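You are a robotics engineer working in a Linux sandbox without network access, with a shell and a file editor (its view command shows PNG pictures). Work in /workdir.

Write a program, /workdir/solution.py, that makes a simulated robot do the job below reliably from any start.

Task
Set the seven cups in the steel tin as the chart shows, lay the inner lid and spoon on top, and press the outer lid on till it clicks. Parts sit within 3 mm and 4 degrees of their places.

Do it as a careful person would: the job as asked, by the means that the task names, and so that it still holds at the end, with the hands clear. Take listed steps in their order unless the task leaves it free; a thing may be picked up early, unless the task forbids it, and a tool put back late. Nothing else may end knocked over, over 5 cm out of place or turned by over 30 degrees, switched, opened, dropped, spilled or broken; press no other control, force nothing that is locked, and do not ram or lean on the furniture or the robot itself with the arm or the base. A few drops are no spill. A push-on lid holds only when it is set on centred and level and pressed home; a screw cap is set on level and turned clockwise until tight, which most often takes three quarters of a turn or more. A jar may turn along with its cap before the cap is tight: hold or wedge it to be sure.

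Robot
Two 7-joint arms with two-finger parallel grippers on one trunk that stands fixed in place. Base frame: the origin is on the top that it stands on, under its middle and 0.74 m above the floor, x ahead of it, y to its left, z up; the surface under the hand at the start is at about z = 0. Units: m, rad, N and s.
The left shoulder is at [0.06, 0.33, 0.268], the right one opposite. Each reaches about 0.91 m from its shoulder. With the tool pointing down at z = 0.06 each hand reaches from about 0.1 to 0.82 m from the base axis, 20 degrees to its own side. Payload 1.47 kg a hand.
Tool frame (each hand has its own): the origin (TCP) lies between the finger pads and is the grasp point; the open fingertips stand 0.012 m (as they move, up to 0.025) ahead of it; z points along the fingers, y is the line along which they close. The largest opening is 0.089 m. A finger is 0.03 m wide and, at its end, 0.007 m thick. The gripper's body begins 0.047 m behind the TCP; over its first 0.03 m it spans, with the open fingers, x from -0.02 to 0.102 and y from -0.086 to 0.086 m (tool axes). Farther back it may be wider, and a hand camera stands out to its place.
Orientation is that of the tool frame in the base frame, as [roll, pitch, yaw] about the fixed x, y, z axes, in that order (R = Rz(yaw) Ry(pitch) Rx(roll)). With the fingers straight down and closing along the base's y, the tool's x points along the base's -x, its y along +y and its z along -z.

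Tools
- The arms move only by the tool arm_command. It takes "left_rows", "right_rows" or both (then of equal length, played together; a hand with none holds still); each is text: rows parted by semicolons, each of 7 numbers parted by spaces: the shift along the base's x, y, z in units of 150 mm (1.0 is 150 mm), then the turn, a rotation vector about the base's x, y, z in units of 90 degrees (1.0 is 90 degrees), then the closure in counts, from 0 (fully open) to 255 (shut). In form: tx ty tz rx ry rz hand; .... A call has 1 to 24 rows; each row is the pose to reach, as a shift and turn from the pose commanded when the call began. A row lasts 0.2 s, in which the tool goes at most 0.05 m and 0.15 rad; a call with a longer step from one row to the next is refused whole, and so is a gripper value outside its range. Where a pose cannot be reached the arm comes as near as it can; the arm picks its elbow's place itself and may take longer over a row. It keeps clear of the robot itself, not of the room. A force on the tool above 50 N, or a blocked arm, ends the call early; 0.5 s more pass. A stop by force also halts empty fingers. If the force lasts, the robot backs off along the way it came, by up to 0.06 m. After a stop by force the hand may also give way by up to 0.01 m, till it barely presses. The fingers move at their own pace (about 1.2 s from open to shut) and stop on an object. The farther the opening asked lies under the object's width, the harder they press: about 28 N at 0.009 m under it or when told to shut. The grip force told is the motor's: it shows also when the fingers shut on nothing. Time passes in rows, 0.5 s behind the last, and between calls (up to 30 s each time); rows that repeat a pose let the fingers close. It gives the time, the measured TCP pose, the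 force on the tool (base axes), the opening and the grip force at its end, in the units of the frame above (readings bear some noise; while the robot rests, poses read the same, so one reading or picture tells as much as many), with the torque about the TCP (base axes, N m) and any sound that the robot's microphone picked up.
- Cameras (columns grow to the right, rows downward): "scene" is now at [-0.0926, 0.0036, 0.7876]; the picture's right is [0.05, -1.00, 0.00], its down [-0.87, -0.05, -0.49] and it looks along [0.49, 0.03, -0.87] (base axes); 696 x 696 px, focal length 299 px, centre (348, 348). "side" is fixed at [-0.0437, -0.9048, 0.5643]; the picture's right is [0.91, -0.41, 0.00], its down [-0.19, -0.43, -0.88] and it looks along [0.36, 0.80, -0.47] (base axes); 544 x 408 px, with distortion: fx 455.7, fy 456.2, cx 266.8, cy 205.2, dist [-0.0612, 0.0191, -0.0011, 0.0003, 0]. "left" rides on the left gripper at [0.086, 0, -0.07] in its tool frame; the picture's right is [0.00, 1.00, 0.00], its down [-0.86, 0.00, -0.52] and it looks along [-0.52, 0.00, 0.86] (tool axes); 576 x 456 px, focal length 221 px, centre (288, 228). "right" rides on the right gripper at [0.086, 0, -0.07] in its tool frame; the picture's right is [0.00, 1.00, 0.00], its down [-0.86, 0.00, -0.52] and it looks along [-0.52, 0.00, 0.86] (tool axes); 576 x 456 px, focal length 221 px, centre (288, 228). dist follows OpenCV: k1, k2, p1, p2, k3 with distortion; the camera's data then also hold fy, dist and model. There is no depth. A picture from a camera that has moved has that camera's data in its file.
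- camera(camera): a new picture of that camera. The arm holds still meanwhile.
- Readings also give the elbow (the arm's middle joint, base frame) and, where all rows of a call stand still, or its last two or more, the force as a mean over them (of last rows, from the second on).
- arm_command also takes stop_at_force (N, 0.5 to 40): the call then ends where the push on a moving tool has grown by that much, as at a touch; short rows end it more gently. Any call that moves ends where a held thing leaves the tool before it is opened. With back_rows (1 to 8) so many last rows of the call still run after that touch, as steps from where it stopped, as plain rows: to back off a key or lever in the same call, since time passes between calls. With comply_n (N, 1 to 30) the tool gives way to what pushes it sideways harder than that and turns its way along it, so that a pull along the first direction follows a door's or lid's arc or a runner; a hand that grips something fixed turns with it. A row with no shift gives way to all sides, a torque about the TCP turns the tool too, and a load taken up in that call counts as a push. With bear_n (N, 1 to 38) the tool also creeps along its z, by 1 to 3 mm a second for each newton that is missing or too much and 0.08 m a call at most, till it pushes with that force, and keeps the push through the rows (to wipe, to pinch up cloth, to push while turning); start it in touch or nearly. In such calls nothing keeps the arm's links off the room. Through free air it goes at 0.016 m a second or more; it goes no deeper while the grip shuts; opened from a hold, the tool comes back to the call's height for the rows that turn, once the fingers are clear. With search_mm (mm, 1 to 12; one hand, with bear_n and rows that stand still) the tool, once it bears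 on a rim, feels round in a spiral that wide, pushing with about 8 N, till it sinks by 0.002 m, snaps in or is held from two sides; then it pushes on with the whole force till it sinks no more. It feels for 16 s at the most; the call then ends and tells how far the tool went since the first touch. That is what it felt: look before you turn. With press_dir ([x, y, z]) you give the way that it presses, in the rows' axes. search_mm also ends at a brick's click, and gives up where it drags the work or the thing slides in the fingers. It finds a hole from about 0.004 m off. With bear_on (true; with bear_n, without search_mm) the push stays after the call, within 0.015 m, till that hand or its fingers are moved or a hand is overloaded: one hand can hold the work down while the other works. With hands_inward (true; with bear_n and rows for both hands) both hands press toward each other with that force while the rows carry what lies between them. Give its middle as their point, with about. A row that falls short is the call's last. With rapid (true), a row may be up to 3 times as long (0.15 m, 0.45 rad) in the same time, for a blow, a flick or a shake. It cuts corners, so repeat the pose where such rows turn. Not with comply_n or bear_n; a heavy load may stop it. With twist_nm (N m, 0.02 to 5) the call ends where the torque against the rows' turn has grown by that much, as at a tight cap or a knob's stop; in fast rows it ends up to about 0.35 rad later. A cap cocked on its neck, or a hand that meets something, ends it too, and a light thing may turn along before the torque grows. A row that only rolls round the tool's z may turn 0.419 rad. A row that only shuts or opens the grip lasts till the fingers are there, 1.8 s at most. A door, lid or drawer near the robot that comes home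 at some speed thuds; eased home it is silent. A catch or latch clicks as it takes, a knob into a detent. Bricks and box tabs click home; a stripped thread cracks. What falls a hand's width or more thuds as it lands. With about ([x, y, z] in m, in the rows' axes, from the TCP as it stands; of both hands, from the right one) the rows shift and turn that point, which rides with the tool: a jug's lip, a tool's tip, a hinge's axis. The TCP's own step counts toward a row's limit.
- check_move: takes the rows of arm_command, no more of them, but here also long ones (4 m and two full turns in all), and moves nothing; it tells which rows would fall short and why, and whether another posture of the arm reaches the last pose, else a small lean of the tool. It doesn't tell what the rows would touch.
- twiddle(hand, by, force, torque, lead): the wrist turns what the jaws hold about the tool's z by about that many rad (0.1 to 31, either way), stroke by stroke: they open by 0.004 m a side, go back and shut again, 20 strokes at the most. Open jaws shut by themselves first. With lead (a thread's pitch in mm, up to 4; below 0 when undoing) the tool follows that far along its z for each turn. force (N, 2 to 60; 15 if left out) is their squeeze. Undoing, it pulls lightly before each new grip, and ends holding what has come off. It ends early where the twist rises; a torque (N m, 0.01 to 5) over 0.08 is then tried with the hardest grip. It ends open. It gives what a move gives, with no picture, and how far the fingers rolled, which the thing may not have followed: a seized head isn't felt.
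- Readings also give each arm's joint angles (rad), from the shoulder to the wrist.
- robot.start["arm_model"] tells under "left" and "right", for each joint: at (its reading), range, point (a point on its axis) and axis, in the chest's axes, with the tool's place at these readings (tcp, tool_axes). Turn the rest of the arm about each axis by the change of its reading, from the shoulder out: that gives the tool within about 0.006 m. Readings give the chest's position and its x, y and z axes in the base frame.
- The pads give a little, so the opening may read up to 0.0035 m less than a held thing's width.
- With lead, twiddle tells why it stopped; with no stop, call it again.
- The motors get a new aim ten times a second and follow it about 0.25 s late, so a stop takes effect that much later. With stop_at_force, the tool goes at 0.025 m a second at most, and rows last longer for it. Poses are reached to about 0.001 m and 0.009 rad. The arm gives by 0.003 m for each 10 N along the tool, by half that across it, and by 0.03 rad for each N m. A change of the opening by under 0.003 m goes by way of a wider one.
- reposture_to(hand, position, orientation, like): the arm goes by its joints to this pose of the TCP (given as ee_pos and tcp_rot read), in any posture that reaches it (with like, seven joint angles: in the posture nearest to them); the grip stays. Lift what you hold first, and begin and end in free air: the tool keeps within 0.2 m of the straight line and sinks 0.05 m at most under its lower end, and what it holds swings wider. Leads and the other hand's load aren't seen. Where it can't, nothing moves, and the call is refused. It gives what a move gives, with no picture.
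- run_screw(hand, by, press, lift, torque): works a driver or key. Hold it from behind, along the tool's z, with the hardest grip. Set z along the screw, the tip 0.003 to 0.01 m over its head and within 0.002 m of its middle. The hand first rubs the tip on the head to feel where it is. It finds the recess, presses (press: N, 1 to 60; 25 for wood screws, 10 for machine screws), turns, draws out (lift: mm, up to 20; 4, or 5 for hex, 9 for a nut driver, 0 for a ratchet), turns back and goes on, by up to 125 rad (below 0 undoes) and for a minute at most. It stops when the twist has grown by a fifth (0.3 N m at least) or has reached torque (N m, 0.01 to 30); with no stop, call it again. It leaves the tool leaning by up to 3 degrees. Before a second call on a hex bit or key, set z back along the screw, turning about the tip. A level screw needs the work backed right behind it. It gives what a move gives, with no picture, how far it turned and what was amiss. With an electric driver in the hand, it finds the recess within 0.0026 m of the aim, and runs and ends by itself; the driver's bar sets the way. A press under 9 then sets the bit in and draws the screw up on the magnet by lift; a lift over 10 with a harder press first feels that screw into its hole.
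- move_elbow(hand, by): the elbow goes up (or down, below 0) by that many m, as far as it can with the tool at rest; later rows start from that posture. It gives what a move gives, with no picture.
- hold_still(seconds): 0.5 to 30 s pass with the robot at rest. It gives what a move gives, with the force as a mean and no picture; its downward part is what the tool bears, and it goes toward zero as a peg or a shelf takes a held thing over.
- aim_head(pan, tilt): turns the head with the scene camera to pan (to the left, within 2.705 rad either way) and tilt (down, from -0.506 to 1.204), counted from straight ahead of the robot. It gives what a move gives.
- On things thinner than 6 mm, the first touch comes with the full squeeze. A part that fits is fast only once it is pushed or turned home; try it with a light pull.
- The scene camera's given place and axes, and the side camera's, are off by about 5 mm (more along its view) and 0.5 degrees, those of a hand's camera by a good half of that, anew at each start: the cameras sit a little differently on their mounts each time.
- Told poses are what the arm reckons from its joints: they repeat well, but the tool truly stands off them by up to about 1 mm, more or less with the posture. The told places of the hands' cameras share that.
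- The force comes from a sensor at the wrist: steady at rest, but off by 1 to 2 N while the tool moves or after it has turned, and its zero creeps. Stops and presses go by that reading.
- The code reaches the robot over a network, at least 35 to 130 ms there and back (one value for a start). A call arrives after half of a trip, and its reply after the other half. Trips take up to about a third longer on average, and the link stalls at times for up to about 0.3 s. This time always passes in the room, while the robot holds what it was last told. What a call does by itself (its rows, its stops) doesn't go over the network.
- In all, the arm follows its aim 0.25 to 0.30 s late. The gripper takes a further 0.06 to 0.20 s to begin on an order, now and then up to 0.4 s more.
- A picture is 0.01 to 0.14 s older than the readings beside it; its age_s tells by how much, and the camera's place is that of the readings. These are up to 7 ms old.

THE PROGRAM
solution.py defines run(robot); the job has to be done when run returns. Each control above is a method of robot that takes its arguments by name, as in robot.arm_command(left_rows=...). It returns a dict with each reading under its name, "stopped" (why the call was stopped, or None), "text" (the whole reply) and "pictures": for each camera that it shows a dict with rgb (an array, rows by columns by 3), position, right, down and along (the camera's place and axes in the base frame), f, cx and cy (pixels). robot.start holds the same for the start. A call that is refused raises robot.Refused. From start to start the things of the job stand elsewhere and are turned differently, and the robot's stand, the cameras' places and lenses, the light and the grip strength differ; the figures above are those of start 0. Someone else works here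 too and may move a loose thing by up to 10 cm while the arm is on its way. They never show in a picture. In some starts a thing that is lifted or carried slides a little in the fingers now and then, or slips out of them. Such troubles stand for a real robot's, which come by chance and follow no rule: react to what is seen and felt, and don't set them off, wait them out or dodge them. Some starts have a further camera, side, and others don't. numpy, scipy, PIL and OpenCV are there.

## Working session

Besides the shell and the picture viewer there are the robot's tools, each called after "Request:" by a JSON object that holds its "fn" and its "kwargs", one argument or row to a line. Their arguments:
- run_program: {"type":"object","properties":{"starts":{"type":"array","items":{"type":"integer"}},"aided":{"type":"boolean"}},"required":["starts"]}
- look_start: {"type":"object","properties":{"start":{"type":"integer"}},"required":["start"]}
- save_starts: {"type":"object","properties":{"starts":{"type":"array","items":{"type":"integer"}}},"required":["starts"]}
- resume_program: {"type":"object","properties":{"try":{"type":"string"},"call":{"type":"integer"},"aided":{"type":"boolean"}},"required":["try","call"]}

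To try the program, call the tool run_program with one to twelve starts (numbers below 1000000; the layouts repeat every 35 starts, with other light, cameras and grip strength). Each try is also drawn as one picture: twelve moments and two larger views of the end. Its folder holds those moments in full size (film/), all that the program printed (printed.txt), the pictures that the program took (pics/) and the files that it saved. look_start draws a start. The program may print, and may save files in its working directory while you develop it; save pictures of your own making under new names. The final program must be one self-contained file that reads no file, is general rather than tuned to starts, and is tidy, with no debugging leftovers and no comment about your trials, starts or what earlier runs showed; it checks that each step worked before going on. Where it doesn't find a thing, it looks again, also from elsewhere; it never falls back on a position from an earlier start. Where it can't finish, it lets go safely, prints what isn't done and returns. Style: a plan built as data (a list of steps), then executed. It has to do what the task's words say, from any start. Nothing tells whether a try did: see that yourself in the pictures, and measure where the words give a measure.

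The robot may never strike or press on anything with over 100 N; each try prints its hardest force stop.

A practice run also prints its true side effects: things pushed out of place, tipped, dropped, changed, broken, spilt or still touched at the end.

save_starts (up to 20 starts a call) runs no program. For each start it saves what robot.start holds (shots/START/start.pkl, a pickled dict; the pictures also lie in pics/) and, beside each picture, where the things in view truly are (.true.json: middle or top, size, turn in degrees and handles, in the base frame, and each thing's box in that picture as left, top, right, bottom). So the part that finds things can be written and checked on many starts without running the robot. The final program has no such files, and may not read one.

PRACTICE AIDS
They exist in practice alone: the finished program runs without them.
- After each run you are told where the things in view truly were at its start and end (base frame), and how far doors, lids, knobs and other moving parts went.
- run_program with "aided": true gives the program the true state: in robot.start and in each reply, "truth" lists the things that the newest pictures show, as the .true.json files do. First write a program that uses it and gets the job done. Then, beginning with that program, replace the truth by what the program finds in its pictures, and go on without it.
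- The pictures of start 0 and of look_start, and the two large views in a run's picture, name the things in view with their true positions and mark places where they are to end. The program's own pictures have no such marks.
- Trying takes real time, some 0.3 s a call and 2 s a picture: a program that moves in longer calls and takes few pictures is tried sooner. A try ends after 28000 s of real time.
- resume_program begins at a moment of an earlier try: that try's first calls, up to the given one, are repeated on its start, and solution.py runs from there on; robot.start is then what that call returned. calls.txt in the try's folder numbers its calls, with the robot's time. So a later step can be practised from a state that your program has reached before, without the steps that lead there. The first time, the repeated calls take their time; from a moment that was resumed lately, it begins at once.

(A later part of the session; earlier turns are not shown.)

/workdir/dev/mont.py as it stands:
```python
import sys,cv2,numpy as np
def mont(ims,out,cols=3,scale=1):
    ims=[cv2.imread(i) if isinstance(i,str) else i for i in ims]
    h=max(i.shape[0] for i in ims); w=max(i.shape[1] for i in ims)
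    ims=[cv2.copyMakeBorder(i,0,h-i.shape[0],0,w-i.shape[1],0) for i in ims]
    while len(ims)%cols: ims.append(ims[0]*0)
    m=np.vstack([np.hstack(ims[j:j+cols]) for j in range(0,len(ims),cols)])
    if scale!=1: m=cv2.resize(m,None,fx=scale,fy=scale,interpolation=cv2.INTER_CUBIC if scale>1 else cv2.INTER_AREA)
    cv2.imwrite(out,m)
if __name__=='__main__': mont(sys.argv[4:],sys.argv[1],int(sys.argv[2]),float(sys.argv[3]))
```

```bash
cd /workdir/dev; cat src/4_rig.py src/5_scout.py
```

```text
# ---------------------------------------------------------------- the robot

class Rig:
    """The arms and cameras, commanded in poses."""

    def __init__(self, robot):
        self.robot = robot
        self.state = robot.start
        self.opening = dict.fromkeys(BASES, WIDE_OPEN)
        self.mounts = dict.fromkeys(("scene", *BASES), np.zeros(6))

    def call(self, control, **arguments):
        try:
            self.state = control(**arguments)
        except self.robot.Refused as refusal:
            raise Blocked(str(refusal)) from None

    def frame(self, hand):
        axes = Rotation.from_euler("xyz", self.state[f"{hand}_tcp_rot"]).as_matrix()
        return np.array(self.state[f"{hand}_ee_pos"]), axes

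    def pose(self, hand):
        position, axes = self.frame(hand)
        return np.r_[position, np.arctan2(axes[0, 1], -axes[1, 1]), np.arcsin(-axes[2, 0])]

    def width(self, hand):
        return self.state[f"{hand}_gripper_width"]

    def rows(self, hand, path):
        position, axes = self.frame(hand)
        turns = Rotation.from_matrix(tool_axes(path) @ axes.T).as_rotvec()
        for k in range(1, len(turns)):
            if np.linalg.norm(turns[k] - turns[k - 1]) > np.pi:
                turns[k] *= 1 - 2 * np.pi / np.linalg.norm(turns[k])
        closure = round(255 * (1 - self.opening[hand] / WIDE_OPEN))
        rows = np.c_[(path[:, :3] - position) / 0.15, turns / (np.pi / 2)]
        text = "; ".join(" ".join(f"{v:.5f}" for v in row) + f" {closure}" for row in rows)
        return {f"{hand}_rows": text}

    def can_follow(self, hand, path, then=None):
        rows = path[np.unique(np.linspace(0, len(path) - 1, 22).round().astype(int))]
        if then is not None:
            rows = np.vstack([rows, then, path[-1]])
        try:
            return "fall short" not in self.robot.check_move(**self.rows(hand, rows))["text"]
        except self.robot.Refused:
            return False

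    def command(self, hand, path, **options):
        """Play the path; give the reason if it was stopped."""
        for first in range(0, len(path), 24):
            self.call(self.robot.arm_command, **self.rows(hand, path[first:first + 24]), **options)
            if self.state["stopped"] or self.miss(hand, path[:first + 24][-1]) > 0.02:
                break
        return self.state["stopped"]

    def miss(self, hand, pose):
        return np.linalg.norm(self.pose(hand)[:3] - pose[:3])

    def follow(self, hand, path):
        stopped = self.command(hand, path)
        if not stopped and 0.005 < self.miss(hand, path[-1]) < 0.02:
            stopped = self.command(hand, line(self.pose(hand), path[-1], 0.01))
        if stopped:
            raise Setback(stopped)
        if self.miss(hand, path[-1]) > 0.005:
            raise Blocked(f"the {hand} hand fell short")

    def move(self, hand, goal, pace=0.025):
        self.follow(hand, line(self.pose(hand), goal, pace))

    def feel(self, hand, goal):
        """Go slowly towards the goal; tell whether a touch ended the move."""
        touched = bool(self.command(hand, line(self.pose(hand), goal, 0.003), stop_at_force=3))
        if not touched and self.miss(hand, goal) > 0.005:
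            raise Blocked(f"the {hand} hand fell short")
        return touched

    def stay(self, hand, rows=1, **options):
        still = f"0 0 0 0 0 0 {round(255 * (1 - self.opening[hand] / WIDE_OPEN))}"
        self.call(self.robot.arm_command, **{f"{hand}_rows": "; ".join([still] * rows)}, **options)

    def set_opening(self, hand, opening):
        self.opening[hand] = opening
        self.stay(hand)

    def untwist(self, hand, pose):
        """Go to a nearby pose by the joints, into the easy posture."""
        orientation = Rotation.from_matrix(tool_axes(pose)).as_euler("xyz")
        self.call(self.robot.reposture_to, hand=hand, position=pose[:3].tolist(),
                  orientation=orientation.tolist(), like=easy_posture(hand, pose).tolist())

    def balls(self):
        """Middles and radii of balls that cover the robot, to tell what it hides from a camera."""
        links = [((0, 0, 0.03), (0, 0, 0.1), 0.05), ((0.035, 0, 0.12), (-0.09, 0, 0.3), 0.035)]
        hands = []
        for hand, base in BASES.items():
            position, axes = self.frame(hand)
            joints = [lifted(base, SHOULDER_Z), self.state[f"{hand}_elbow"], position - HAND * axes[:, 2]]
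            plugs = lifted(base - (0.085, 0), 0.03)
            links += [(lifted(base, 0.03), plugs, 0.03), (lifted(base, 0.04), joints[0], 0.055),
                      (*joints[:2], 0.07), (*joints[1:], 0.07)]
            hands.append(hand_at(self.pose(hand), self.width(hand)))
        arms = [(np.linspace(a, b, 12), np.full(12, radius)) for a, b, radius in links]
        return [np.concatenate(parts) for parts in zip(*arms, *hands)]

    def view(self, reply, camera):
        return View(reply["pictures"][camera], self.mounts[camera], self.balls())

    def look(self, camera):
        self.call(self.robot.hold_still, seconds=0.5)
        return self.view(self.robot.camera(camera=camera), camera)


# ---------------------------------------------------------------- getting about and looking

PARKING = {"left": ((0.46, 1.3, 0.24), (0.46, 1.9, 0.24), (0.3, 1.9, 0.24), (0.26, 0, 0.36), (0.26, -0.35, 0.36)),
           "right": ((0.46, -2.0, 0.24), (0.34, -2.0, 0.24), (0.3, -1.2, 0.24), (0.26, 0, 0.36), (0.26, 0.35, 0.36))}
LOOKOUTS = [(hand, (reach, bearing * (1 if hand == "right" else -1), 0.25, roll, 0))
            for reach, roll in ((0.3, 0), (0.45, 0), (0.3, 1.6)) for hand in ("right", "left")
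            for bearing in (-0.5, 0.3, 1.1, 1.8, -1.3)]


class Scout:
    """Moves the hands through free air and keeps track of what stands where."""

    def __init__(self, robot):
        self.rig = Rig(robot)
        self.table = Table()
        self.hand = "right"     # the working hand
        self.parked = set()
        self.load = None
        self.packed = set()     # the parts that are in their places
        self.up = 0.0           # direction in the tin that is up on the chart
        self.chart = None
        self.overviews = []

    def route(self, hand, goal, then=None):
        """A clear way to the goal that the arm can follow (and on to then), or None."""
        opening = self.rig.opening[hand] or self.rig.width(hand)
        paths = self.table.clear_paths(hand, self.rig.pose(hand), goal, opening, self.load)
        return next((path for path in islice(paths, 3) if self.rig.can_follow(hand, path, then)), None)

    def travel(self, hand, goal, then=None):
        path = self.route(hand, goal, then)
        if path is None:
            raise Blocked(f"no clear way for the {hand} hand")
        self.parked.discard(hand)
        self.rig.follow(hand, path)

    def visit(self, hand, polar):
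        """Go to this polar pose if there is ample room; tell whether the hand is there."""
        goal = from_polar(hand, polar)
        try:
            if self.table.clearance(hand, goal, WIDE_OPEN) > 0.025:
                self.travel(hand, goal)
                return True
        except Blocked:
            pass
        return False

    def park(self, hand):
        if hand in self.parked:
            return
        if not any(self.visit(hand, (*place, 0, 0)) for place in PARKING[hand]):
            raise Setback(f"no room to park the {hand} hand")
        self.rig.untwist(hand, self.rig.pose(hand))
        self.parked.add(hand)

    def work_with(self, hand):
        self.park(OTHER[hand])
        self.hand = hand

    def rise(self, z):
        pose = self.rig.pose(self.hand)
        if pose[2] >= z:
            return
        try:
            self.rig.move(self.hand, at_height(pose, z), 0.015)
        except Blocked:     # longer rows get past a spot at which the arm sticks
            self.rig.move(self.hand, at_height(pose, z), 0.045)

    def note(self, view):
        """Take in where the loose parts stand in this view, and which have gone."""
        table = self.table
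        loose = set(SHAPES) - self.packed - {self.load and self.load.part}
        for part in loose & set(table.feet):
            shape, foot = SHAPES[part], table.feet[part]
            if view.doubt(foot) < shape.edge and view.shows_mat_at(foot + (0, 0, shape.rim), shape.edge):
                del table.feet[part]
        for sighting in find_parts(view):
            part, foot, doubt = sighting.part, sighting.foot, view.doubt(sighting.foot)
            if part in loose and not table.taken(part, foot):
                loose.remove(part)
                if (part not in table.feet or doubt < table.doubts[part]
                        or np.linalg.norm(foot - table.feet[part]) > 2 * doubt):
                    table.put(part, foot, doubt, sighting.yaw)

    def measure(self, view, part):
        """Make the part's place exact from a near view. It is forgotten if it does not show there."""
        foot, yaw, shows = self.table.feet.pop(part, None), None, False
        if foot is not None and part == "spoon":
            foot, yaw, share = fit_spoon(view, foot, self.table.spoon_yaw, height_known=True)
            shows = share > 0.6
        elif foot is not None and part == "inner lid" and foot[2] > 0:
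            foot, share = find_knob(view, foot)
            shows = share > 0.88
        elif foot is not None:
            shape = SHAPES[part]
            rim = find_rim(view, part, foot + (0, 0, shape.rim), shape.edge, 0.009, 0.001)
            foot = rim.middle - (0, 0, shape.rim)
            shows = rim.share > 0.4 and (part not in SPICES or cup_spice(view, rim.middle) == part)
        if not shows:
            raise Setback(f"the {part} does not show where it should")
        self.table.put(part, foot, 0.001, yaw)

    def overview(self, view):
        """Take in a wide view: the parts, what stands at the back, and the chart."""
        self.note(view)
        if self.chart is None or len(self.overviews) < 8:
            self.overviews.append(view)
            self.up, self.table.stands = find_stands(self.overviews)
            self.chart = read_chart(self.overviews, self.table.stands)

    def search(self, found):
        """Look from ever other places till found() holds; tell whether it does."""
        for hand, polar in LOOKOUTS:
            if found():
                return True
            self.work_with(hand)
            if self.visit(hand, polar):
                self.overview(self.rig.look(hand))
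                self.overview(self.rig.look("scene"))
        return found()

    def draw_in(self):
        """Bring both hands up and back, and the arms into their easy postures."""
        for hand in BASES:
            polar = to_polar(hand, self.rig.pose(hand))
            polar[[0, 2]] = min(polar[0], 0.32), 0.3
            self.rig.move(hand, from_polar(hand, polar))
        for hand in BASES:
            bearing = to_polar(hand, self.rig.pose(hand))[1]
            self.rig.untwist(hand, from_polar(hand, [0.3, bearing, 0.3, 0, 0]))

    def calibrate(self, hand):
        """Find how the hand's camera sits, by turning the hand above the tin; tell whether that worked."""
        tin = SHAPES["tin"]
        self.work_with(hand)
        reach, bearing, *_ = to_polar(hand, np.r_[self.table.feet["tin"], 0, 0])
        views = [self.rig.look(hand) for roll in (-2.1, -0.7, 0.7, 2.1)
                 if self.visit(hand, (np.clip(reach, 0.235, 0.68), bearing, HOVER_Z + 0.01, roll, 0))]
        for view in views:
            self.note(view)
        if len(views) < 2 or "tin" not in self.table.feet:
            return False
        middle = self.table.feet["tin"][:2]
        for reach, stretch in ((0.016, 0.005), (0.004, 0.002)):
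            rims = [find_rim(view, "tin", lifted(middle, tin.rim), tin.edge, reach, stretch) for view in views]
            mount, middle, misfit = fit_mount(views, rims)
        if min(rim.share for rim in rims) < 0.5 or misfit > 0.8:
            return False
        self.rig.mounts[hand] = mount
        self.table.put("tin", lifted(middle, 0), 0.001)
        return True

    def survey(self):
        """Find all the parts, read the chart and calibrate the hands' cameras."""
        self.overviews = [self.rig.view(self.rig.robot.start, camera) for camera in BASES]
        self.overview(self.rig.view(self.rig.robot.start, "scene"))
        self.draw_in()
        self.overview(self.rig.look("scene"))
        for hand in BASES:
            self.park(hand)
            self.overview(self.rig.look(hand))
        self.overview(self.rig.look("scene"))
        for hand in BASES:
            if not any(self.search(lambda: "tin" in self.table.feet) and self.calibrate(hand) for _ in range(3)):
                raise Setback(f"the {hand} camera could not be checked against the tin")
        self.overview(self.rig.look("scene"))
        if not self.search(lambda: self.chart and len(self.table.feet) == len(SHAPES)):
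            missing = set(SHAPES) - set(self.table.feet) or ["chart"]
            raise Setback("not found: " + ", ".join(missing))
```

```bash
cd /workdir/dev; cat src/6_job.py; cat debug.py
```

```text
# ---------------------------------------------------------------- the job

ALL_YAWS = np.radians(np.arange(0, 360, 7.5))
LEANS = (0, 0.15, -0.15, 0.3, -0.3, 0.45, -0.45, 0.6, -0.6, 0.75)
SPOON_TURNS = np.array([0, 0.25, -0.25, 0.5, -0.5])
SLACK = 0.018           # how much wider than a part the fingers come down round it
TIGHT_SLACK = 0.007     # the same inside the tin
ROUNDS = 12             # of looking and carrying, at most, for each step


def opening_for(part, foot):
    return SHAPES[part].width + (TIGHT_SLACK if foot[2] > 0 else SLACK)


def short_of(wanted, lengths):
    return np.clip(wanted - lengths, 0, None)


class Job(Scout):
    """Carries the parts to their places."""

    def __init__(self, robot):
        super().__init__(robot)
        self.troubles = Counter()   # (hand, part, lean) -> extra cost, for having gone wrong
        self.done = []              # the steps that are done

    # -- choosing hand and grip

    def place_of(self, step):
        axes = unit(np.array([self.up, self.up + np.pi / 2]))
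        return lifted(self.table.feet["tin"][:2] + step.offset @ axes, step.height)

    def holds(self, hand, part, foot, hold, yaws, lean, extra=0.0):
        """(cost, pose) of the ways to hold the part at that place, the best first."""
        poses = grip_poses(part, foot, hold, yaws, lean)
        approach = np.stack([at_height(poses, z) for z in np.linspace(poses[0, 2], HOVER_Z, 6)])
        opening = opening_for(part, foot)
        gap = self.table.clearance(hand, approach, opening, [part, *self.packed]).min(0)
        points, radii = hand_at(poses, opening)
        other_arm = (np.linalg.norm(points[..., :2] - BASES[OTHER[hand]], axis=-1) - radii).min(-1)
        reach, _, _, roll, _ = to_polar(hand, poses).T
        usable = in_reach(hand, approach).all(0) & (gap > 0.002) & (np.abs(roll) < 2.65)
        cost = (extra + self.troubles[hand, part, lean] + abs(lean) + reach + 0.02 * roll**4
                + 40 * short_of(0.17, other_arm) + 100 * short_of(0.237, wrist_place(hand, poses)[0])
                + 60 * short_of(0.02, gap) + 400 * short_of(0.008, gap))
        return [(cost[k], poses[k]) for k in np.argsort(cost) if usable[k]]

    def final_moves(self, step):
        """Moves that end in the part's place; picks is empty where it has to be fetched first."""
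        part, foot, place = step.part, self.table.feet[step.part], self.place_of(step)
        if part == "spoon":     # its handle stays on the camera's side of the fingers
            yaws = [([self.table.spoon_yaw + turn], [self.up - np.pi / 2 + turn], 2 * abs(turn))
                    for turn in SPOON_TURNS]
        elif any(step.offset):  # the fingers close along the ring
            along_ring = self.up + np.arctan2(*step.offset[::-1]) + np.array([0, np.pi])
            yaws = [(along_ring if foot[2] > 0 else ALL_YAWS, along_ring, 0)]
        else:
            yaws = [(ALL_YAWS, ALL_YAWS, 0)]
        for hand, lean, (pick_yaws, put_yaws, extra) in product(BASES, LEANS[:3], yaws):
            puts = self.holds(hand, part, place, step.hold, put_yaws, lean,
                              extra + 15 * abs(lean) + 0.3 * (hand != self.hand))
            if puts:
                yield Move(hand, step.hold, self.holds(hand, part, foot, step.hold, pick_yaws, lean), puts)

    def relay_moves(self, part, finals):
        """Moves to free spots from which a final move can go on, with a leaning hand if need be."""
        hold, foot = SHAPES[part].hold, self.table.feet[part]
        free = self.table.free_spots(part, foot)
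        yaws = [(ALL_YAWS, ALL_YAWS[::3])]
        if part == "spoon":
            yaws = [(self.table.spoon_yaw + flip + SPOON_TURNS, self.up - np.pi / 2 + flip + SPOON_TURNS)
                    for flip in (0, np.pi)]
        for hand, lean, (pick_yaws, put_yaws) in product(BASES, LEANS, yaws):
            picks = self.holds(hand, part, foot, hold, pick_yaws, lean)
            for last in BASES if picks else ():
                near = (spot for spot in free
                        if max(np.linalg.norm(spot[:2] - BASES[arm]) for arm in (hand, last)) < 0.62)
                for spot in islice(near, 0, 9, 4):
                    puts = self.holds(hand, part, spot, hold, put_yaws, lean)
                    yield from (Move(hand, hold, picks, puts, spot, Move(last, final.hold, [], final.puts))
                                for final in finals if puts and final.hand == last)

    def moves(self, step):
        """All moves for a step, the safest first."""
        finals = list(self.final_moves(step))
        direct = sorted((move for move in finals if move.picks), key=lambda move: move.cost)
        yield from (move for move in direct if move.cost < 2.2)
        yield from sorted([*direct, *self.relay_moves(step.part, finals)], key=lambda move: move.cost)

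    def reachable(self, hand, ways):
        """Whether the arm can come to one of these poses; ways is cut down till that is its first."""
        self.work_with(hand)
        while ways and self.route(hand, at_height(ways[0][1], HOVER_Z), ways[0][1]) is None:
            ways[:] = [way for way in ways if abs(wrap(way[1][3] - ways[0][1][3])) > 0.35]
        return bool(ways)

    def choose(self, step):
        for move in self.moves(step):
            needs = [(move.then.hand, move.then.puts)] if move.then else []
            needs += [(move.hand, move.puts), (move.hand, move.picks)]
            if all(ways for _, ways in needs) and all(self.reachable(*need) for need in needs):
                ends = [at_height(ways[0][1], CARRY_Z + move.hold) for ways in (move.picks, move.puts)]
                carries = self.table.clear_paths(move.hand, *ends, SHAPES[step.part].width, Load(step.part, move.hold))
                if next(carries, None) is not None:
                    return move
        raise Setback(f"no hand can take the {step.part} to its place")

    # -- handling

    def grip_at(self, part, hold, planned, turn):
        """The planned grip, moved to where the part is now known to stand."""
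        foot = self.table.feet[part]
        yaw = self.table.spoon_yaw - turn if part == "spoon" else planned[3]
        ways = self.holds(self.hand, part, foot, hold, [yaw], planned[4])
        if not ways or np.linalg.norm((ways[0][1] - planned)[:2]) > 0.03 or abs(wrap(yaw - planned[3])) > 0.35:
            raise Setback(f"the {part} needs another grip where it stands")
        return ways[0][1]

    def pick(self, part, move):
        hand, rig, shape = self.hand, self.rig, SHAPES[part]
        hold, (_, planned) = move.hold, move.picks[0]
        rig.opening[hand] = opening_for(part, self.table.feet[part])
        turn = self.table.spoon_yaw - planned[3]
        self.travel(hand, at_height(planned, HOVER_Z), then=planned)
        view = rig.look(hand)
        self.note(view)
        self.measure(view, part)
        grip = self.grip_at(part, hold, planned, turn)
        above = min(self.table.feet[part][2] + shape.top + 0.04, HOVER_Z - 0.02)
        rig.move(hand, at_height(grip, above + 0.02), 0.02)
        rig.move(hand, at_height(grip, above), 0.01)
        self.measure(rig.look(hand), part)
        if rig.feel(hand, self.grip_at(part, hold, grip, turn)):
            raise Blocked(f"the fingers met something beside the {part}")
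        rig.set_opening(hand, 0)
        if abs(rig.width(hand) - shape.width) > 0.004:
            raise Setback(f"the fingers did not close on the {part}")
        position, axes = rig.frame(hand)
        self.load = Load(part, hold, (self.table.feet[part] - position) @ axes * (1, 0, 1), turn, rig.pose(hand)[4])
        if move.spot is None:
            self.held(rig.look(hand), self.table.feet[part][2])
        rig.move(hand, rig.pose(hand) + [0, 0, 0.01, 0, 0], 0.005)
        self.rise(CARRY_Z + hold)
        self.check_grip()

    def check_grip(self):
        if self.rig.width(self.hand) < SHAPES[self.load.part].width - 0.008:
            raise Setback(f"the {self.load.part} has slipped out")

    def held(self, view, height=None):
        """Foot and yaw of the load, which may have slid; height is that of its foot if it stands."""
        self.check_grip()
        load, shape = self.load, SHAPES[self.load.part]
        upright = np.r_[self.rig.pose(self.hand)[:4], load.lean]
        position, axes, hand_yaw = upright[:3], tool_axes(upright), upright[3]
        guess, yaw = position + axes @ load.grasp, hand_yaw + load.turn
        if height is None:      # the load tips with the hand
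            view = view.turned(axes @ self.rig.frame(self.hand)[1].T, position)
        else:
            guess[2] = height
        if load.part == "spoon":
            foot, yaw, share = fit_spoon(view, guess, yaw, height_known=True)
            if height is None and np.linalg.norm(foot - guess) > 0.0012:
                foot, yaw, share = fit_spoon(view, guess, yaw, height_known=False)
        else:
            stretch = 0.1 * shape.edge if height is None else 0.001
            rim = find_rim(view, load.part, guess + (0, 0, shape.rim), shape.edge, 0.011, stretch)
            foot, share = rim.middle - (0, 0, shape.rim), rim.share
            nearer = (view.position - rim.middle) * (1 - shape.edge / rim.radius)
            if height is None and (np.linalg.norm(foot - guess) > 0.0015 or np.linalg.norm(nearer) > 0.0035):
                foot += nearer
        if share < 0.5:
            raise Setback(f"the {load.part} sits askew in the fingers")
        load.grasp, load.turn = (foot - position) @ axes, yaw - hand_yaw
        return foot, yaw

    def release(self, foot):
        part, pose = self.load.part, self.rig.pose(self.hand)
        if part not in self.packed:
            self.rig.move(self.hand, pose + [0, 0, 0.001, 0, 0])
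        self.rig.set_opening(self.hand, SHAPES[part].width + TIGHT_SLACK)
        self.table.put(part, foot, 0.02, pose[3] + self.load.turn)
        self.load = None
        self.rise(HOVER_Z)

    def set_down(self, pose, spot):
        """Stand the load on the table."""
        hand, rig, part = self.hand, self.rig, self.load.part
        self.travel(hand, at_height(pose, CARRY_Z + self.load.hold))
        rig.move(hand, at_height(pose, pose[2] + 0.05))
        self.check_grip()
        rig.feel(hand, pose - [0, 0, 0.015, 0, 0])
        self.check_grip()
        self.release(spot)
        self.note(rig.look(hand))

    def aim(self, step):
        """The pose at the present height that has the load right over its place, and the load's height."""
        view = self.rig.look(self.hand)
        foot, yaw = self.held(view)
        if "lid" not in step.part:
            self.measure(view, "tin")
        pose = self.rig.pose(self.hand)
        pose[:2] += (self.place_of(step) - foot)[:2]
        if step.part == "spoon":
            pose[3] += wrap(self.up - np.pi / 2 - yaw)
        pose[4] = self.load.lean
        return pose, foot[2]

    def lower(self, step, pose):
        """Bring the load to its place and down till it touches; give how far above its place that is."""
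        hand, rig = self.hand, self.rig
        self.travel(hand, at_height(pose, CARRY_Z + step.hold))
        off_the_rim = replace(step, offset=0.95 * np.array(step.offset))
        for _ in range(4):
            pose, height = self.aim(off_the_rim)
            miss = np.linalg.norm(pose[:2] - rig.pose(hand)[:2])
            rig.move(hand, pose)
            if miss < 0.003:
                break
        entry = SHAPES["tin"].top + 0.004 if "lid" in step.part else 0.048
        for _ in range(3):
            if rig.feel(hand, at_height(pose, pose[2] - height + entry)):
                break
            pose, height = self.aim(step)
            rig.move(hand, pose - [0, 0, 0.002, 0, 0])
            touched = rig.feel(hand, at_height(pose, pose[2] - height + step.height - 0.008))
            self.check_grip()
            gap = rig.pose(hand)[2] - (pose[2] - height) - step.height
            if touched and -0.005 < gap < step.gap:
                return gap
            self.rise(pose[2] - height + entry + 0.005)
        raise Setback(f"the {step.part} did not go down into its place")

    def press_home(self, gap):
        """Press the outer lid, now this far above its place, till it clicks."""
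        hand, rig = self.hand, self.rig
        home = rig.pose(hand)[2] - gap
        for force in (6, 14, 22, 30, 36):
            on_the_rim = force > 6 and rig.pose(hand)[2] - home > 0.0028
            rig.stay(hand, rows=8, bear_n=force, **({"search_mm": 4} if on_the_rim else {}))
            if any(sound in str(rig.state.get("heard")) for sound in ("snap", "click")):
                return
            self.check_grip()
        raise Setback("the outer lid did not click")

    def in_place(self, step):
        """Whether the part, as last measured, lies well enough in its place."""
        foot, place = self.table.feet[step.part], self.place_of(step)
        if step.part == "spoon":
            turn = wrap(self.table.spoon_yaw - self.up + np.pi / 2)
            if abs(turn) > 0.045 or np.linalg.norm(foot - place + lifted(0.0225 * turn * unit(self.up), 0)) > 0.002:
                return False
        hemmed_in = step.hold == BRIM_HOLD or "lid" in step.part
        return np.linalg.norm(foot - place) < (0.005 if hemmed_in else 0.0022)

    def carry(self, step):
        """Take the part to its place or, where that takes two moves, to a spot on the way."""
        move = self.choose(step)
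        (_, pick), (_, put) = move.picks[0], move.puts[0]
        if move.spot is None and "lid" in step.part:    # the lid will hide the tin
            self.travel(self.hand, at_height(put, HOVER_Z))
            self.measure(self.rig.look(self.hand), "tin")
        try:
            self.pick(step.part, move)
            if move.spot is not None:
                return self.set_down(put, move.spot)
            if "tin" not in self.table.feet:
                raise Setback("the tin has gone")
            gap = self.lower(step, put)
        except Setback as setback:
            self.troubles[move.hand, step.part, pick[4]] += 1 if isinstance(setback, Blocked) else 0.3
            raise
        if step.part == "outer lid":
            self.press_home(gap)
            self.packed.add(step.part)
        self.release(self.place_of(step))
        view = self.rig.look(self.hand)
        if step.part != "outer lid":
            self.measure(view, "tin")
        self.measure(view, step.part)

    # -- setbacks

    def let_go(self):
        """Get the hand up and empty; what it holds is stood on the table."""
        hand, rig, load = self.hand, self.rig, self.load
        if load and rig.width(hand) > SHAPES[load.part].width - 0.008 and rig.opening[hand] == 0:
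            self.rise(CARRY_Z + load.hold)
            pose = rig.pose(hand)
            for spot in [*self.table.free_spots(load.part, pose)[:24:3], self.table.feet[load.part]]:
                ways = self.holds(hand, load.part, spot, load.hold, ALL_YAWS, pose[4])
                if self.reachable(hand, ways):
                    return self.set_down(ways[0][1], spot)
            raise Setback(f"nowhere to stand the {load.part}")
        if load:
            del self.table.feet[load.part]
            self.load = None
        if rig.opening[hand] == 0:
            rig.set_opening(hand, min(rig.width(hand) + TIGHT_SLACK, WIDE_OPEN))
        self.rise(HOVER_Z)

    def located(self, step):
        return step.part in self.table.feet and "tin" in self.table.feet

    def look_in_tin(self, step):
        """Look whether the part has come to lie in the tin, and measure both if it has."""
        feet = self.table.feet
        feet.pop(step.part, None)
        for hand, roll in product((self.hand, OTHER[self.hand]), (0, 1.5)):
            self.work_with(hand)
            reach, bearing, *_ = to_polar(hand, np.r_[feet["tin"], 0, 0])
            if not self.visit(hand, (max(reach, 0.24), bearing, HOVER_Z, roll, 0)):
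                continue
            view = self.rig.look(hand)
            self.measure(view, "tin")
            for sighting in find_in_tin(view, step.part, feet["tin"], step.height):
                self.table.put(step.part, sighting.foot, 0.01, sighting.yaw)
                with suppress(Setback):
                    return self.measure(view, step.part)

    def recover(self, step):
        """Empty the hand and look for the part and the tin; tell whether both are found."""
        feet = self.table.feet
        self.let_go()
        self.note(self.rig.look(self.hand))
        self.note(self.rig.look("scene"))
        if self.search(lambda: "tin" in feet) and (step.part not in feet or feet[step.part][2] > 0):
            self.look_in_tin(step)
        return "tin" in feet and self.search(lambda: self.located(step))

    def pack(self, step):
        """Do one step, trying again after setbacks; tell whether the part is in its place."""
        upset = False
        for _ in range(ROUNDS):
            try:
                if (upset or not self.located(step)) and not self.recover(step):
                    return False
                upset = False
                self.table.feet.update((done.part, self.place_of(done)) for done in self.done)
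                if step.part != "outer lid" and self.in_place(step):
                    self.packed.add(step.part)
                else:
                    self.carry(step)
            except Setback as setback:
                print(f"{step.part}: {setback}")
                upset = True
            if step.part in self.packed:
                self.done.append(step)
                return True
        return False


def make_plan(chart):
    """The steps in the leaflet's order. chart lists the middle cup, then the ring anticlockwise from the top."""
    ring = [(spice, tuple(RING * unit(k * np.pi / 3))) for k, spice in enumerate(chart[1:])]
    return [
        Step(chart[0], (0, 0), 0.004, CUP.hold),
        *(Step(spice, offset, 0.004, CUP.hold) for spice, offset in ring[0::2]),
        *(Step(spice, offset, 0.004, BRIM_HOLD, gap=0.013) for spice, offset in ring[1::2]),
        Step("inner lid", (0, 0), 0.040, SHAPES["inner lid"].hold),
        Step("spoon", (-0.049, 0.0225), 0.043, SHAPES["spoon"].hold),
        Step("outer lid", (0, 0), 0.053, SHAPES["outer lid"].hold, gap=0.012),
    ]


def run(robot):
    job = Job(robot)
    try:
        job.survey()
    except Setback as setback:
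        print(f"Nothing is packed: {setback}")
        return
    plan = make_plan(job.chart)
    while plan and job.pack(plan[0]):
        plan.pop(0)
    with suppress(Setback):
        job.let_go()
        job.park(job.hand)
    if plan:
        print("Not done:", ", ".join(step.part for step in plan))


# ======== development only ========
import pickle, time, inspect, builtins, traceback
np.set_printoptions(precision=1, suppress=True, linewidth=170)
NAMES={'steel spice tin':'tin','inner lid':'inner lid','outer lid':'outer lid','brass spoon':'spoon','mustard seed cup':'mustard',**{s+' cup':s for s in SPICES}}
_n=[0]; _J=[None]; _last={}
def print(*a):
    with open('log.txt','a') as f: builtins.print(f"{_J[0].rig.state['time_s']:.0f} #{_n[0]-1}",*a,file=f)
def _foot(t):
    f=np.array([*t['centre'][:2],t['foot_top_z'][0]])
    if t['name']=='brass spoon': f[:2]-=0.0225*unit(np.radians(t['yaw']))
    return f
_init=Job.__init__
def _i(self,robot): _init(self,robot); _J[0]=self
Job.__init__=_i
_view=Rig.view
def _v(self,reply,camera):
    v=_view(self,reply,camera); J=_J[0]
    r=dict(pictures={camera:dict(reply['pictures'][camera])},truth=reply.get('truth',[]),state={k:x for k,x in self.state.items() if k not in('pictures','text','truth')},
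           load=J.load and (J.load.part,J.load.hold),where=inspect.stack()[2].function,packed=list(J.packed),up=J.up,mount=self.mounts[camera],feet=dict(J.table.feet))
    r['pictures'][camera]['jpg']=cv2.imencode('.jpg',r['pictures'][camera].pop('rgb'),[1,97,cv2.IMWRITE_JPEG_SAMPLING_FACTOR,cv2.IMWRITE_JPEG_SAMPLING_FACTOR_444])[1]
    pickle.dump(r,open(f"shot_{_n[0]:03d}.pkl",'wb')); _n[0]+=1
    v.T={NAMES[t['name']]:t for t in r['truth'] if t['name'] in NAMES}
    for p,t in v.T.items():
        f=_foot(t)
        if not(J.load and J.load.part==p) and p in _last and (np.linalg.norm(f-_last[p])>.004 or t['tilt']>2): print('MOVED',p,_last[p]*1000,f*1000,t['tilt'])
        _last[p]=f
    if J.load: _last.pop(J.load.part,None)
    return v
Rig.view=_v
_fr=find_rim; _rim=[None]
def find_rim(*a): _rim[0]=_fr(*a); return _rim[0]
_fs=fit_spoon
def fit_spoon(*a,**k): r=_fs(*a,**k); _rim[0]=Rim(None,0,r[2],None); return r
_fk=find_knob
def find_knob(*a): r=_fk(*a); _rim[0]=Rim(None,0,r[1],None); return r
_fm=fit_mount
def fit_mount(views,rims): r=_fm(views,rims); print('mount',r[0]*1000,round(r[2],2),[round(float(x.share),2) for x in rims]); return r
_measure=Scout.measure
def _m(self,view,part):
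    try: _measure(self,view,part)
    finally: print('  measure',part,'share',_rim[0] and round(float(_rim[0].share),2),'err',(self.table.feet[part]-_foot(view.T[part]))*1000 if part in view.T and part in self.table.feet else None)
Scout.measure=_m
_held=Job.held
def _h(self,view,height=None):
    g=self.load.grasp.copy(); r=None; p=self.load.part
    try: r=_held(self,view,height); return r
    finally:
        d=(self.load.grasp-g)*1000
        print('  held',p,'share',round(float(_rim[0].share),2),'change',d,'SLID' if height is None and np.linalg.norm(d)>2 else '','err',((r[0]-_foot(view.T[p]))*1000,view.T[p]['tilt']) if p in view.T and r else None)
Job.held=_h
_choose=Job.choose
def _c(self,step):
    m=_choose(self,step); print('move',step.part,m.hand,'cost',round(m.cost,1),'lean',m.picks[0][1][4],'RELAY' if m.then else ''); return m
Job.choose=_c
_feel=Rig.feel
def _f(self,hand,goal):
    t=_feel(self,hand,goal)
    if t: print('  touch at',round((self.pose(hand)[2]-goal[2])*1000-8,1),str(self.state['stopped'])[:50])
    return t
Rig.feel=_f
_ip=Job.in_place
def _p(self,step):
    ok=_ip(self,step); f=self.table.feet[step.part]
    if f[2]>0: print('result',step.part,'OK' if ok else 'OFF',(f-self.place_of(step))[:2]*1000,'true',((_last[step.part]-_last['tin']-self.place_of(step)+self.table.feet['tin'])[:2]*1000) if step.part in _last and 'tin' in _last else None)
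    return ok
Job.in_place=_p
_cf=Rig.can_follow
def _can(self,hand,path,then=None):
    ok=_cf(self,hand,path,then)
    if not ok: print('      no',hand,to_polar(hand,path[-1])*100)
    return ok
Rig.can_follow=_can
_sv=Scout.survey
def _s(self):
    try: _sv(self)
    finally: print('survey',self.chart,round(np.degrees(self.up),1),{p:round(float(np.linalg.norm(f-_last[p]))*1000) for p,f in self.table.feet.items() if p in _last},set(SHAPES)-set(self.table.feet))
Scout.survey=_s
_run=run
def run(robot):
    t=time.time()
    try: _run(robot)
    except Exception: print(traceback.format_exc()[-1500:]); builtins.print('EXC')
    print('real',round(time.time()-t))
_call=Rig.call
def _cl(self,control,**a):
    _call(self,control,**a); s=self.state
    if 'bear_n' in a: print('press',a['bear_n'],'search' if 'search_mm' in a else '',s.get('heard'),max(abs(s[h+'_wrist_force'][2]) for h in BASES),str(s['stopped'])[:60])
    elif s['stopped'] and 'stop_at_force' not in a and 'held thing' not in s['stopped']: print('STOP',s['stopped'][:100])
Rig.call=_cl
```

```bash
cd /workdir/dev; ls; cat lib.py data.py t.py show.py py; ls /workdir; ls /workdir/tries 2>/dev/null | tail -20
```

```text
5_job_old.txt
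a1.py
a2.py
a3.py
aided.py
aided_solution_backup.py
brief.py
c1.py
c2.py
cal_collect.py
cal_eval.py
col.py
data.py
debug.py
e1.py
e2.py
e3.py
e4.py
e5.py
held_eval.py
held_sum.py
kin0.py
last.sh
leaf.py
leaf2.py
leaf3.py
leaf4.py
lib.py
lid_eval.py
mc.py
mc0.txt
mc1.txt
mont.py
mounts.pkl
p31.py
plan_test.py
py
rims.pkl
sa_collect.py
sa_eval.py
shots.py
show.py
sp_collect.py
sp_eval.py
sp_eval2.py
src
src_028
t.py
t2.py
tab.py
tints.pkl
truth.py
v1.py
v10.py
v11.py
v12.py
v13.py
v14.py
v15.py
v2.py
v3.py
v4.py
v5.py
v6.py
v7.pkl
v7.py
v8.py
v9.py
x3.py
x_lid.py
x_lid2.py
xlib.py
xlib2.py
import glob
exec(''.join(open(f).read() for f in sorted(glob.glob('/workdir/dev/src/*.py'))))
from data import *
from mont import mont
np.set_printoptions(precision=2, suppress=True, linewidth=190)
def load(run,n):
    return next(shots(run,[n]))
MM=pickle.load(open('/workdir/dev/mounts.pkl','rb'))
def view_of(run,r): return View(r['pic'],r['mount'] if 'mount' in r else MM.get((run,r['cam']),np.zeros(6)),balls(r['state']))
def crop(v,px,c,half,scale,label=''):
    x,y=np.clip(np.round(c).astype(int),half,np.array(v.rgb.shape[1::-1])-half)-half
    im=cv2.resize(v.picture['rgb'][y:y+2*half,x:x+2*half,::-1],None,fx=scale,fy=scale,interpolation=cv2.INTER_CUBIC)
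    for p in px: cv2.circle(im,tuple(np.round((p-[x,y]+.5)*scale-.5).astype(int).tolist()),1,(255,0,255),-1)
    cv2.putText(im,label,(5,16),0,.55,(0,255,255),2); return im

def balls(state):
    g=Rig.__new__(Rig); g.state=state; return g.balls()
def overlay(v):
    im=v.picture['rgb'][...,::-1].astype('f4'); im[v.open<.5]=im[v.open<.5]*.6+(0,0,90); im[v.mat>.5]=im[v.mat>.5]*.7+(0,70,0); return im.clip(0,255).astype('u1')
import cv2,glob,pickle,numpy as np
NAMES={'steel spice tin':'tin','inner lid':'inner lid','outer lid':'outer lid','brass spoon':'spoon','mustard seed cup':'mustard',**{s+' cup':s for s in ("turmeric", "chili", "coriander", "cardamom", "cumin", "salt")}}
RUNS=['012_start15','014_start2','014_start19','014_start28','014_start33','014_start8','014_start5']
def shots(run,ns=None):
    for f in sorted(glob.glob(f'/workdir/runs/{run}/shot_*.pkl')):
        if ns is not None and int(f[-7:-4]) not in ns: continue
        r=pickle.load(open(f,'rb')); r['n']=int(f[-7:-4]); r['cam'],r['pic']=list(r['pictures'].items())[0]
        if 'jpg' in r['pic']: r['pic']['rgb']=cv2.imdecode(r['pic']['jpg'],1)
        r['T']={}
        for t in r.get('truth',[]):
            n=NAMES.get(t['name'],t['name']); ft=np.array([*t['centre'][:2],t['foot_top_z'][0]])
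            if n=='spoon': a=np.radians(t['yaw']); ft[:2]-=0.0225*np.array([np.cos(a),np.sin(a)])
            r['T'][n]=dict(t,foot=ft)
        yield r
def proj(p,P):
    d=np.asarray(P)-p['position']; z=d@np.array(p['along'])
    return np.stack([p['cx']+p['f']*(d@np.array(p['right']))/z,p['cy']+p['f']*(d@np.array(p['down']))/z],-1)
from data import *
import os,json
seen={}
for d in sorted(glob.glob('/workdir/runs/0[123]*')):
    run=os.path.basename(d); n=int(run.split('start')[1]); T={}
    for f in sorted(glob.glob(d+'/shot_00[0-6].pkl')):
        for t in pickle.load(open(f,'rb')).get('truth',[]):
            if t['name'] in('spice chart','leaflet','steel spice tin'): T[t['name']]=(*np.round(t['centre'][:2],3).tolist(),t['yaw'])
    if T: seen[n%35,n]=T
for k in sorted(seen):
    if k[0] in(21,26,22,23,19,2,5): print(k,seen[k].get('spice chart'),seen[k].get('leaflet'),seen[k].get('steel spice tin'))
from lib import *
import sys
run=sys.argv[1]; ns=list(map(int,sys.argv[2:])); ims=[]
for r in shots(run,ns):
    im=r['pic']['rgb'][...,::-1].copy(); im=cv2.resize(im,(576,456)) if r['cam']=='scene' and len(ns)>1 else im
    cv2.putText(im,f"{r['n']} {r['cam']} {r['where']}",(5,18),0,.6,(0,255,255),2); ims.append(im)
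mont(ims,'../view/a.png',min(len(ims),3 if len(ims)>4 else 2))
#!/bin/bash
ulimit -v 3000000; export OPENBLAS_NUM_THREADS=1 OMP_NUM_THREADS=1 MALLOC_ARENA_MAX=2; exec timeout 500 python "$@"
dev
pics
runs
shots
solution.py
start0
view
```

```bash
cd /workdir/dev; ./py show.py 033_start196 2 3 5 6 15 16; ls ../shots | head -100 | tr '\n' ' '; cat v15.py | head -40
```

```text
0 1 10 100 101 102 103 104 105 106 107 108 109 11 110 111 112 113 114 115 116 117 118 119 12 120 121 122 123 124 125 126 127 128 129 13 130 131 132 133 134 135 136 137 138 139 14 15 16 17 18 19 2 20 21 22 23 24 25 26 27 28 29 3 30 31 32 33 34 4 5 6 7 8 9 from lib import *
import os, inspect
src=open('src/3_vision.py').read(); f=src[src.index('def find_rim('):src.index('def find_knob(')]
exec(f.replace('def find_rim(','def rim_b(').replace('if part not in SPICES or part == "salt":','if part not in SPICES:'))
exec(f.replace('def find_rim(','def rim_c(').replace('votes *= 0.4 + view','votes *= 1 - view'))
rng=np.random.default_rng(0); R={}
for run in RUNS+[os.path.basename(p) for p in sorted(glob.glob('/workdir/runs/01[6-9]*'))]:
    for r in shots(run,range(35,75)):
        T=r['T']
        if r['cam']=='scene' or 'salt' not in T or r['load'] or T['salt']['foot'][2]<.002: continue
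        v=view_of(run,r); f=T['salt']['foot']
        if np.linalg.norm((v.position-f)[:2])>.1: continue
        t=find_rim(v,'tin',T['tin']['foot']+[0,0,.0623],.0915,.009,.001).middle-T['tin']['foot']
        o=''
        for name,fn in(('mat',find_rim),('none',rim_b),('anti',rim_c)):
          E=[]
          for k in range(4):
            g=f+[*rng.uniform(-.003,.003,2),CUP.rim]
            rim=fn(v,'salt',g,CUP.edge,.009,.001); E.append((np.linalg.norm((rim.middle-f-t)[:2])*1000,rim.share))
          E=np.array(E); o+=f' {name} {E[:,0].max():.1f} {E[:,1].min():.2f}'
        print(run,r['n'],r['where'],o)
```

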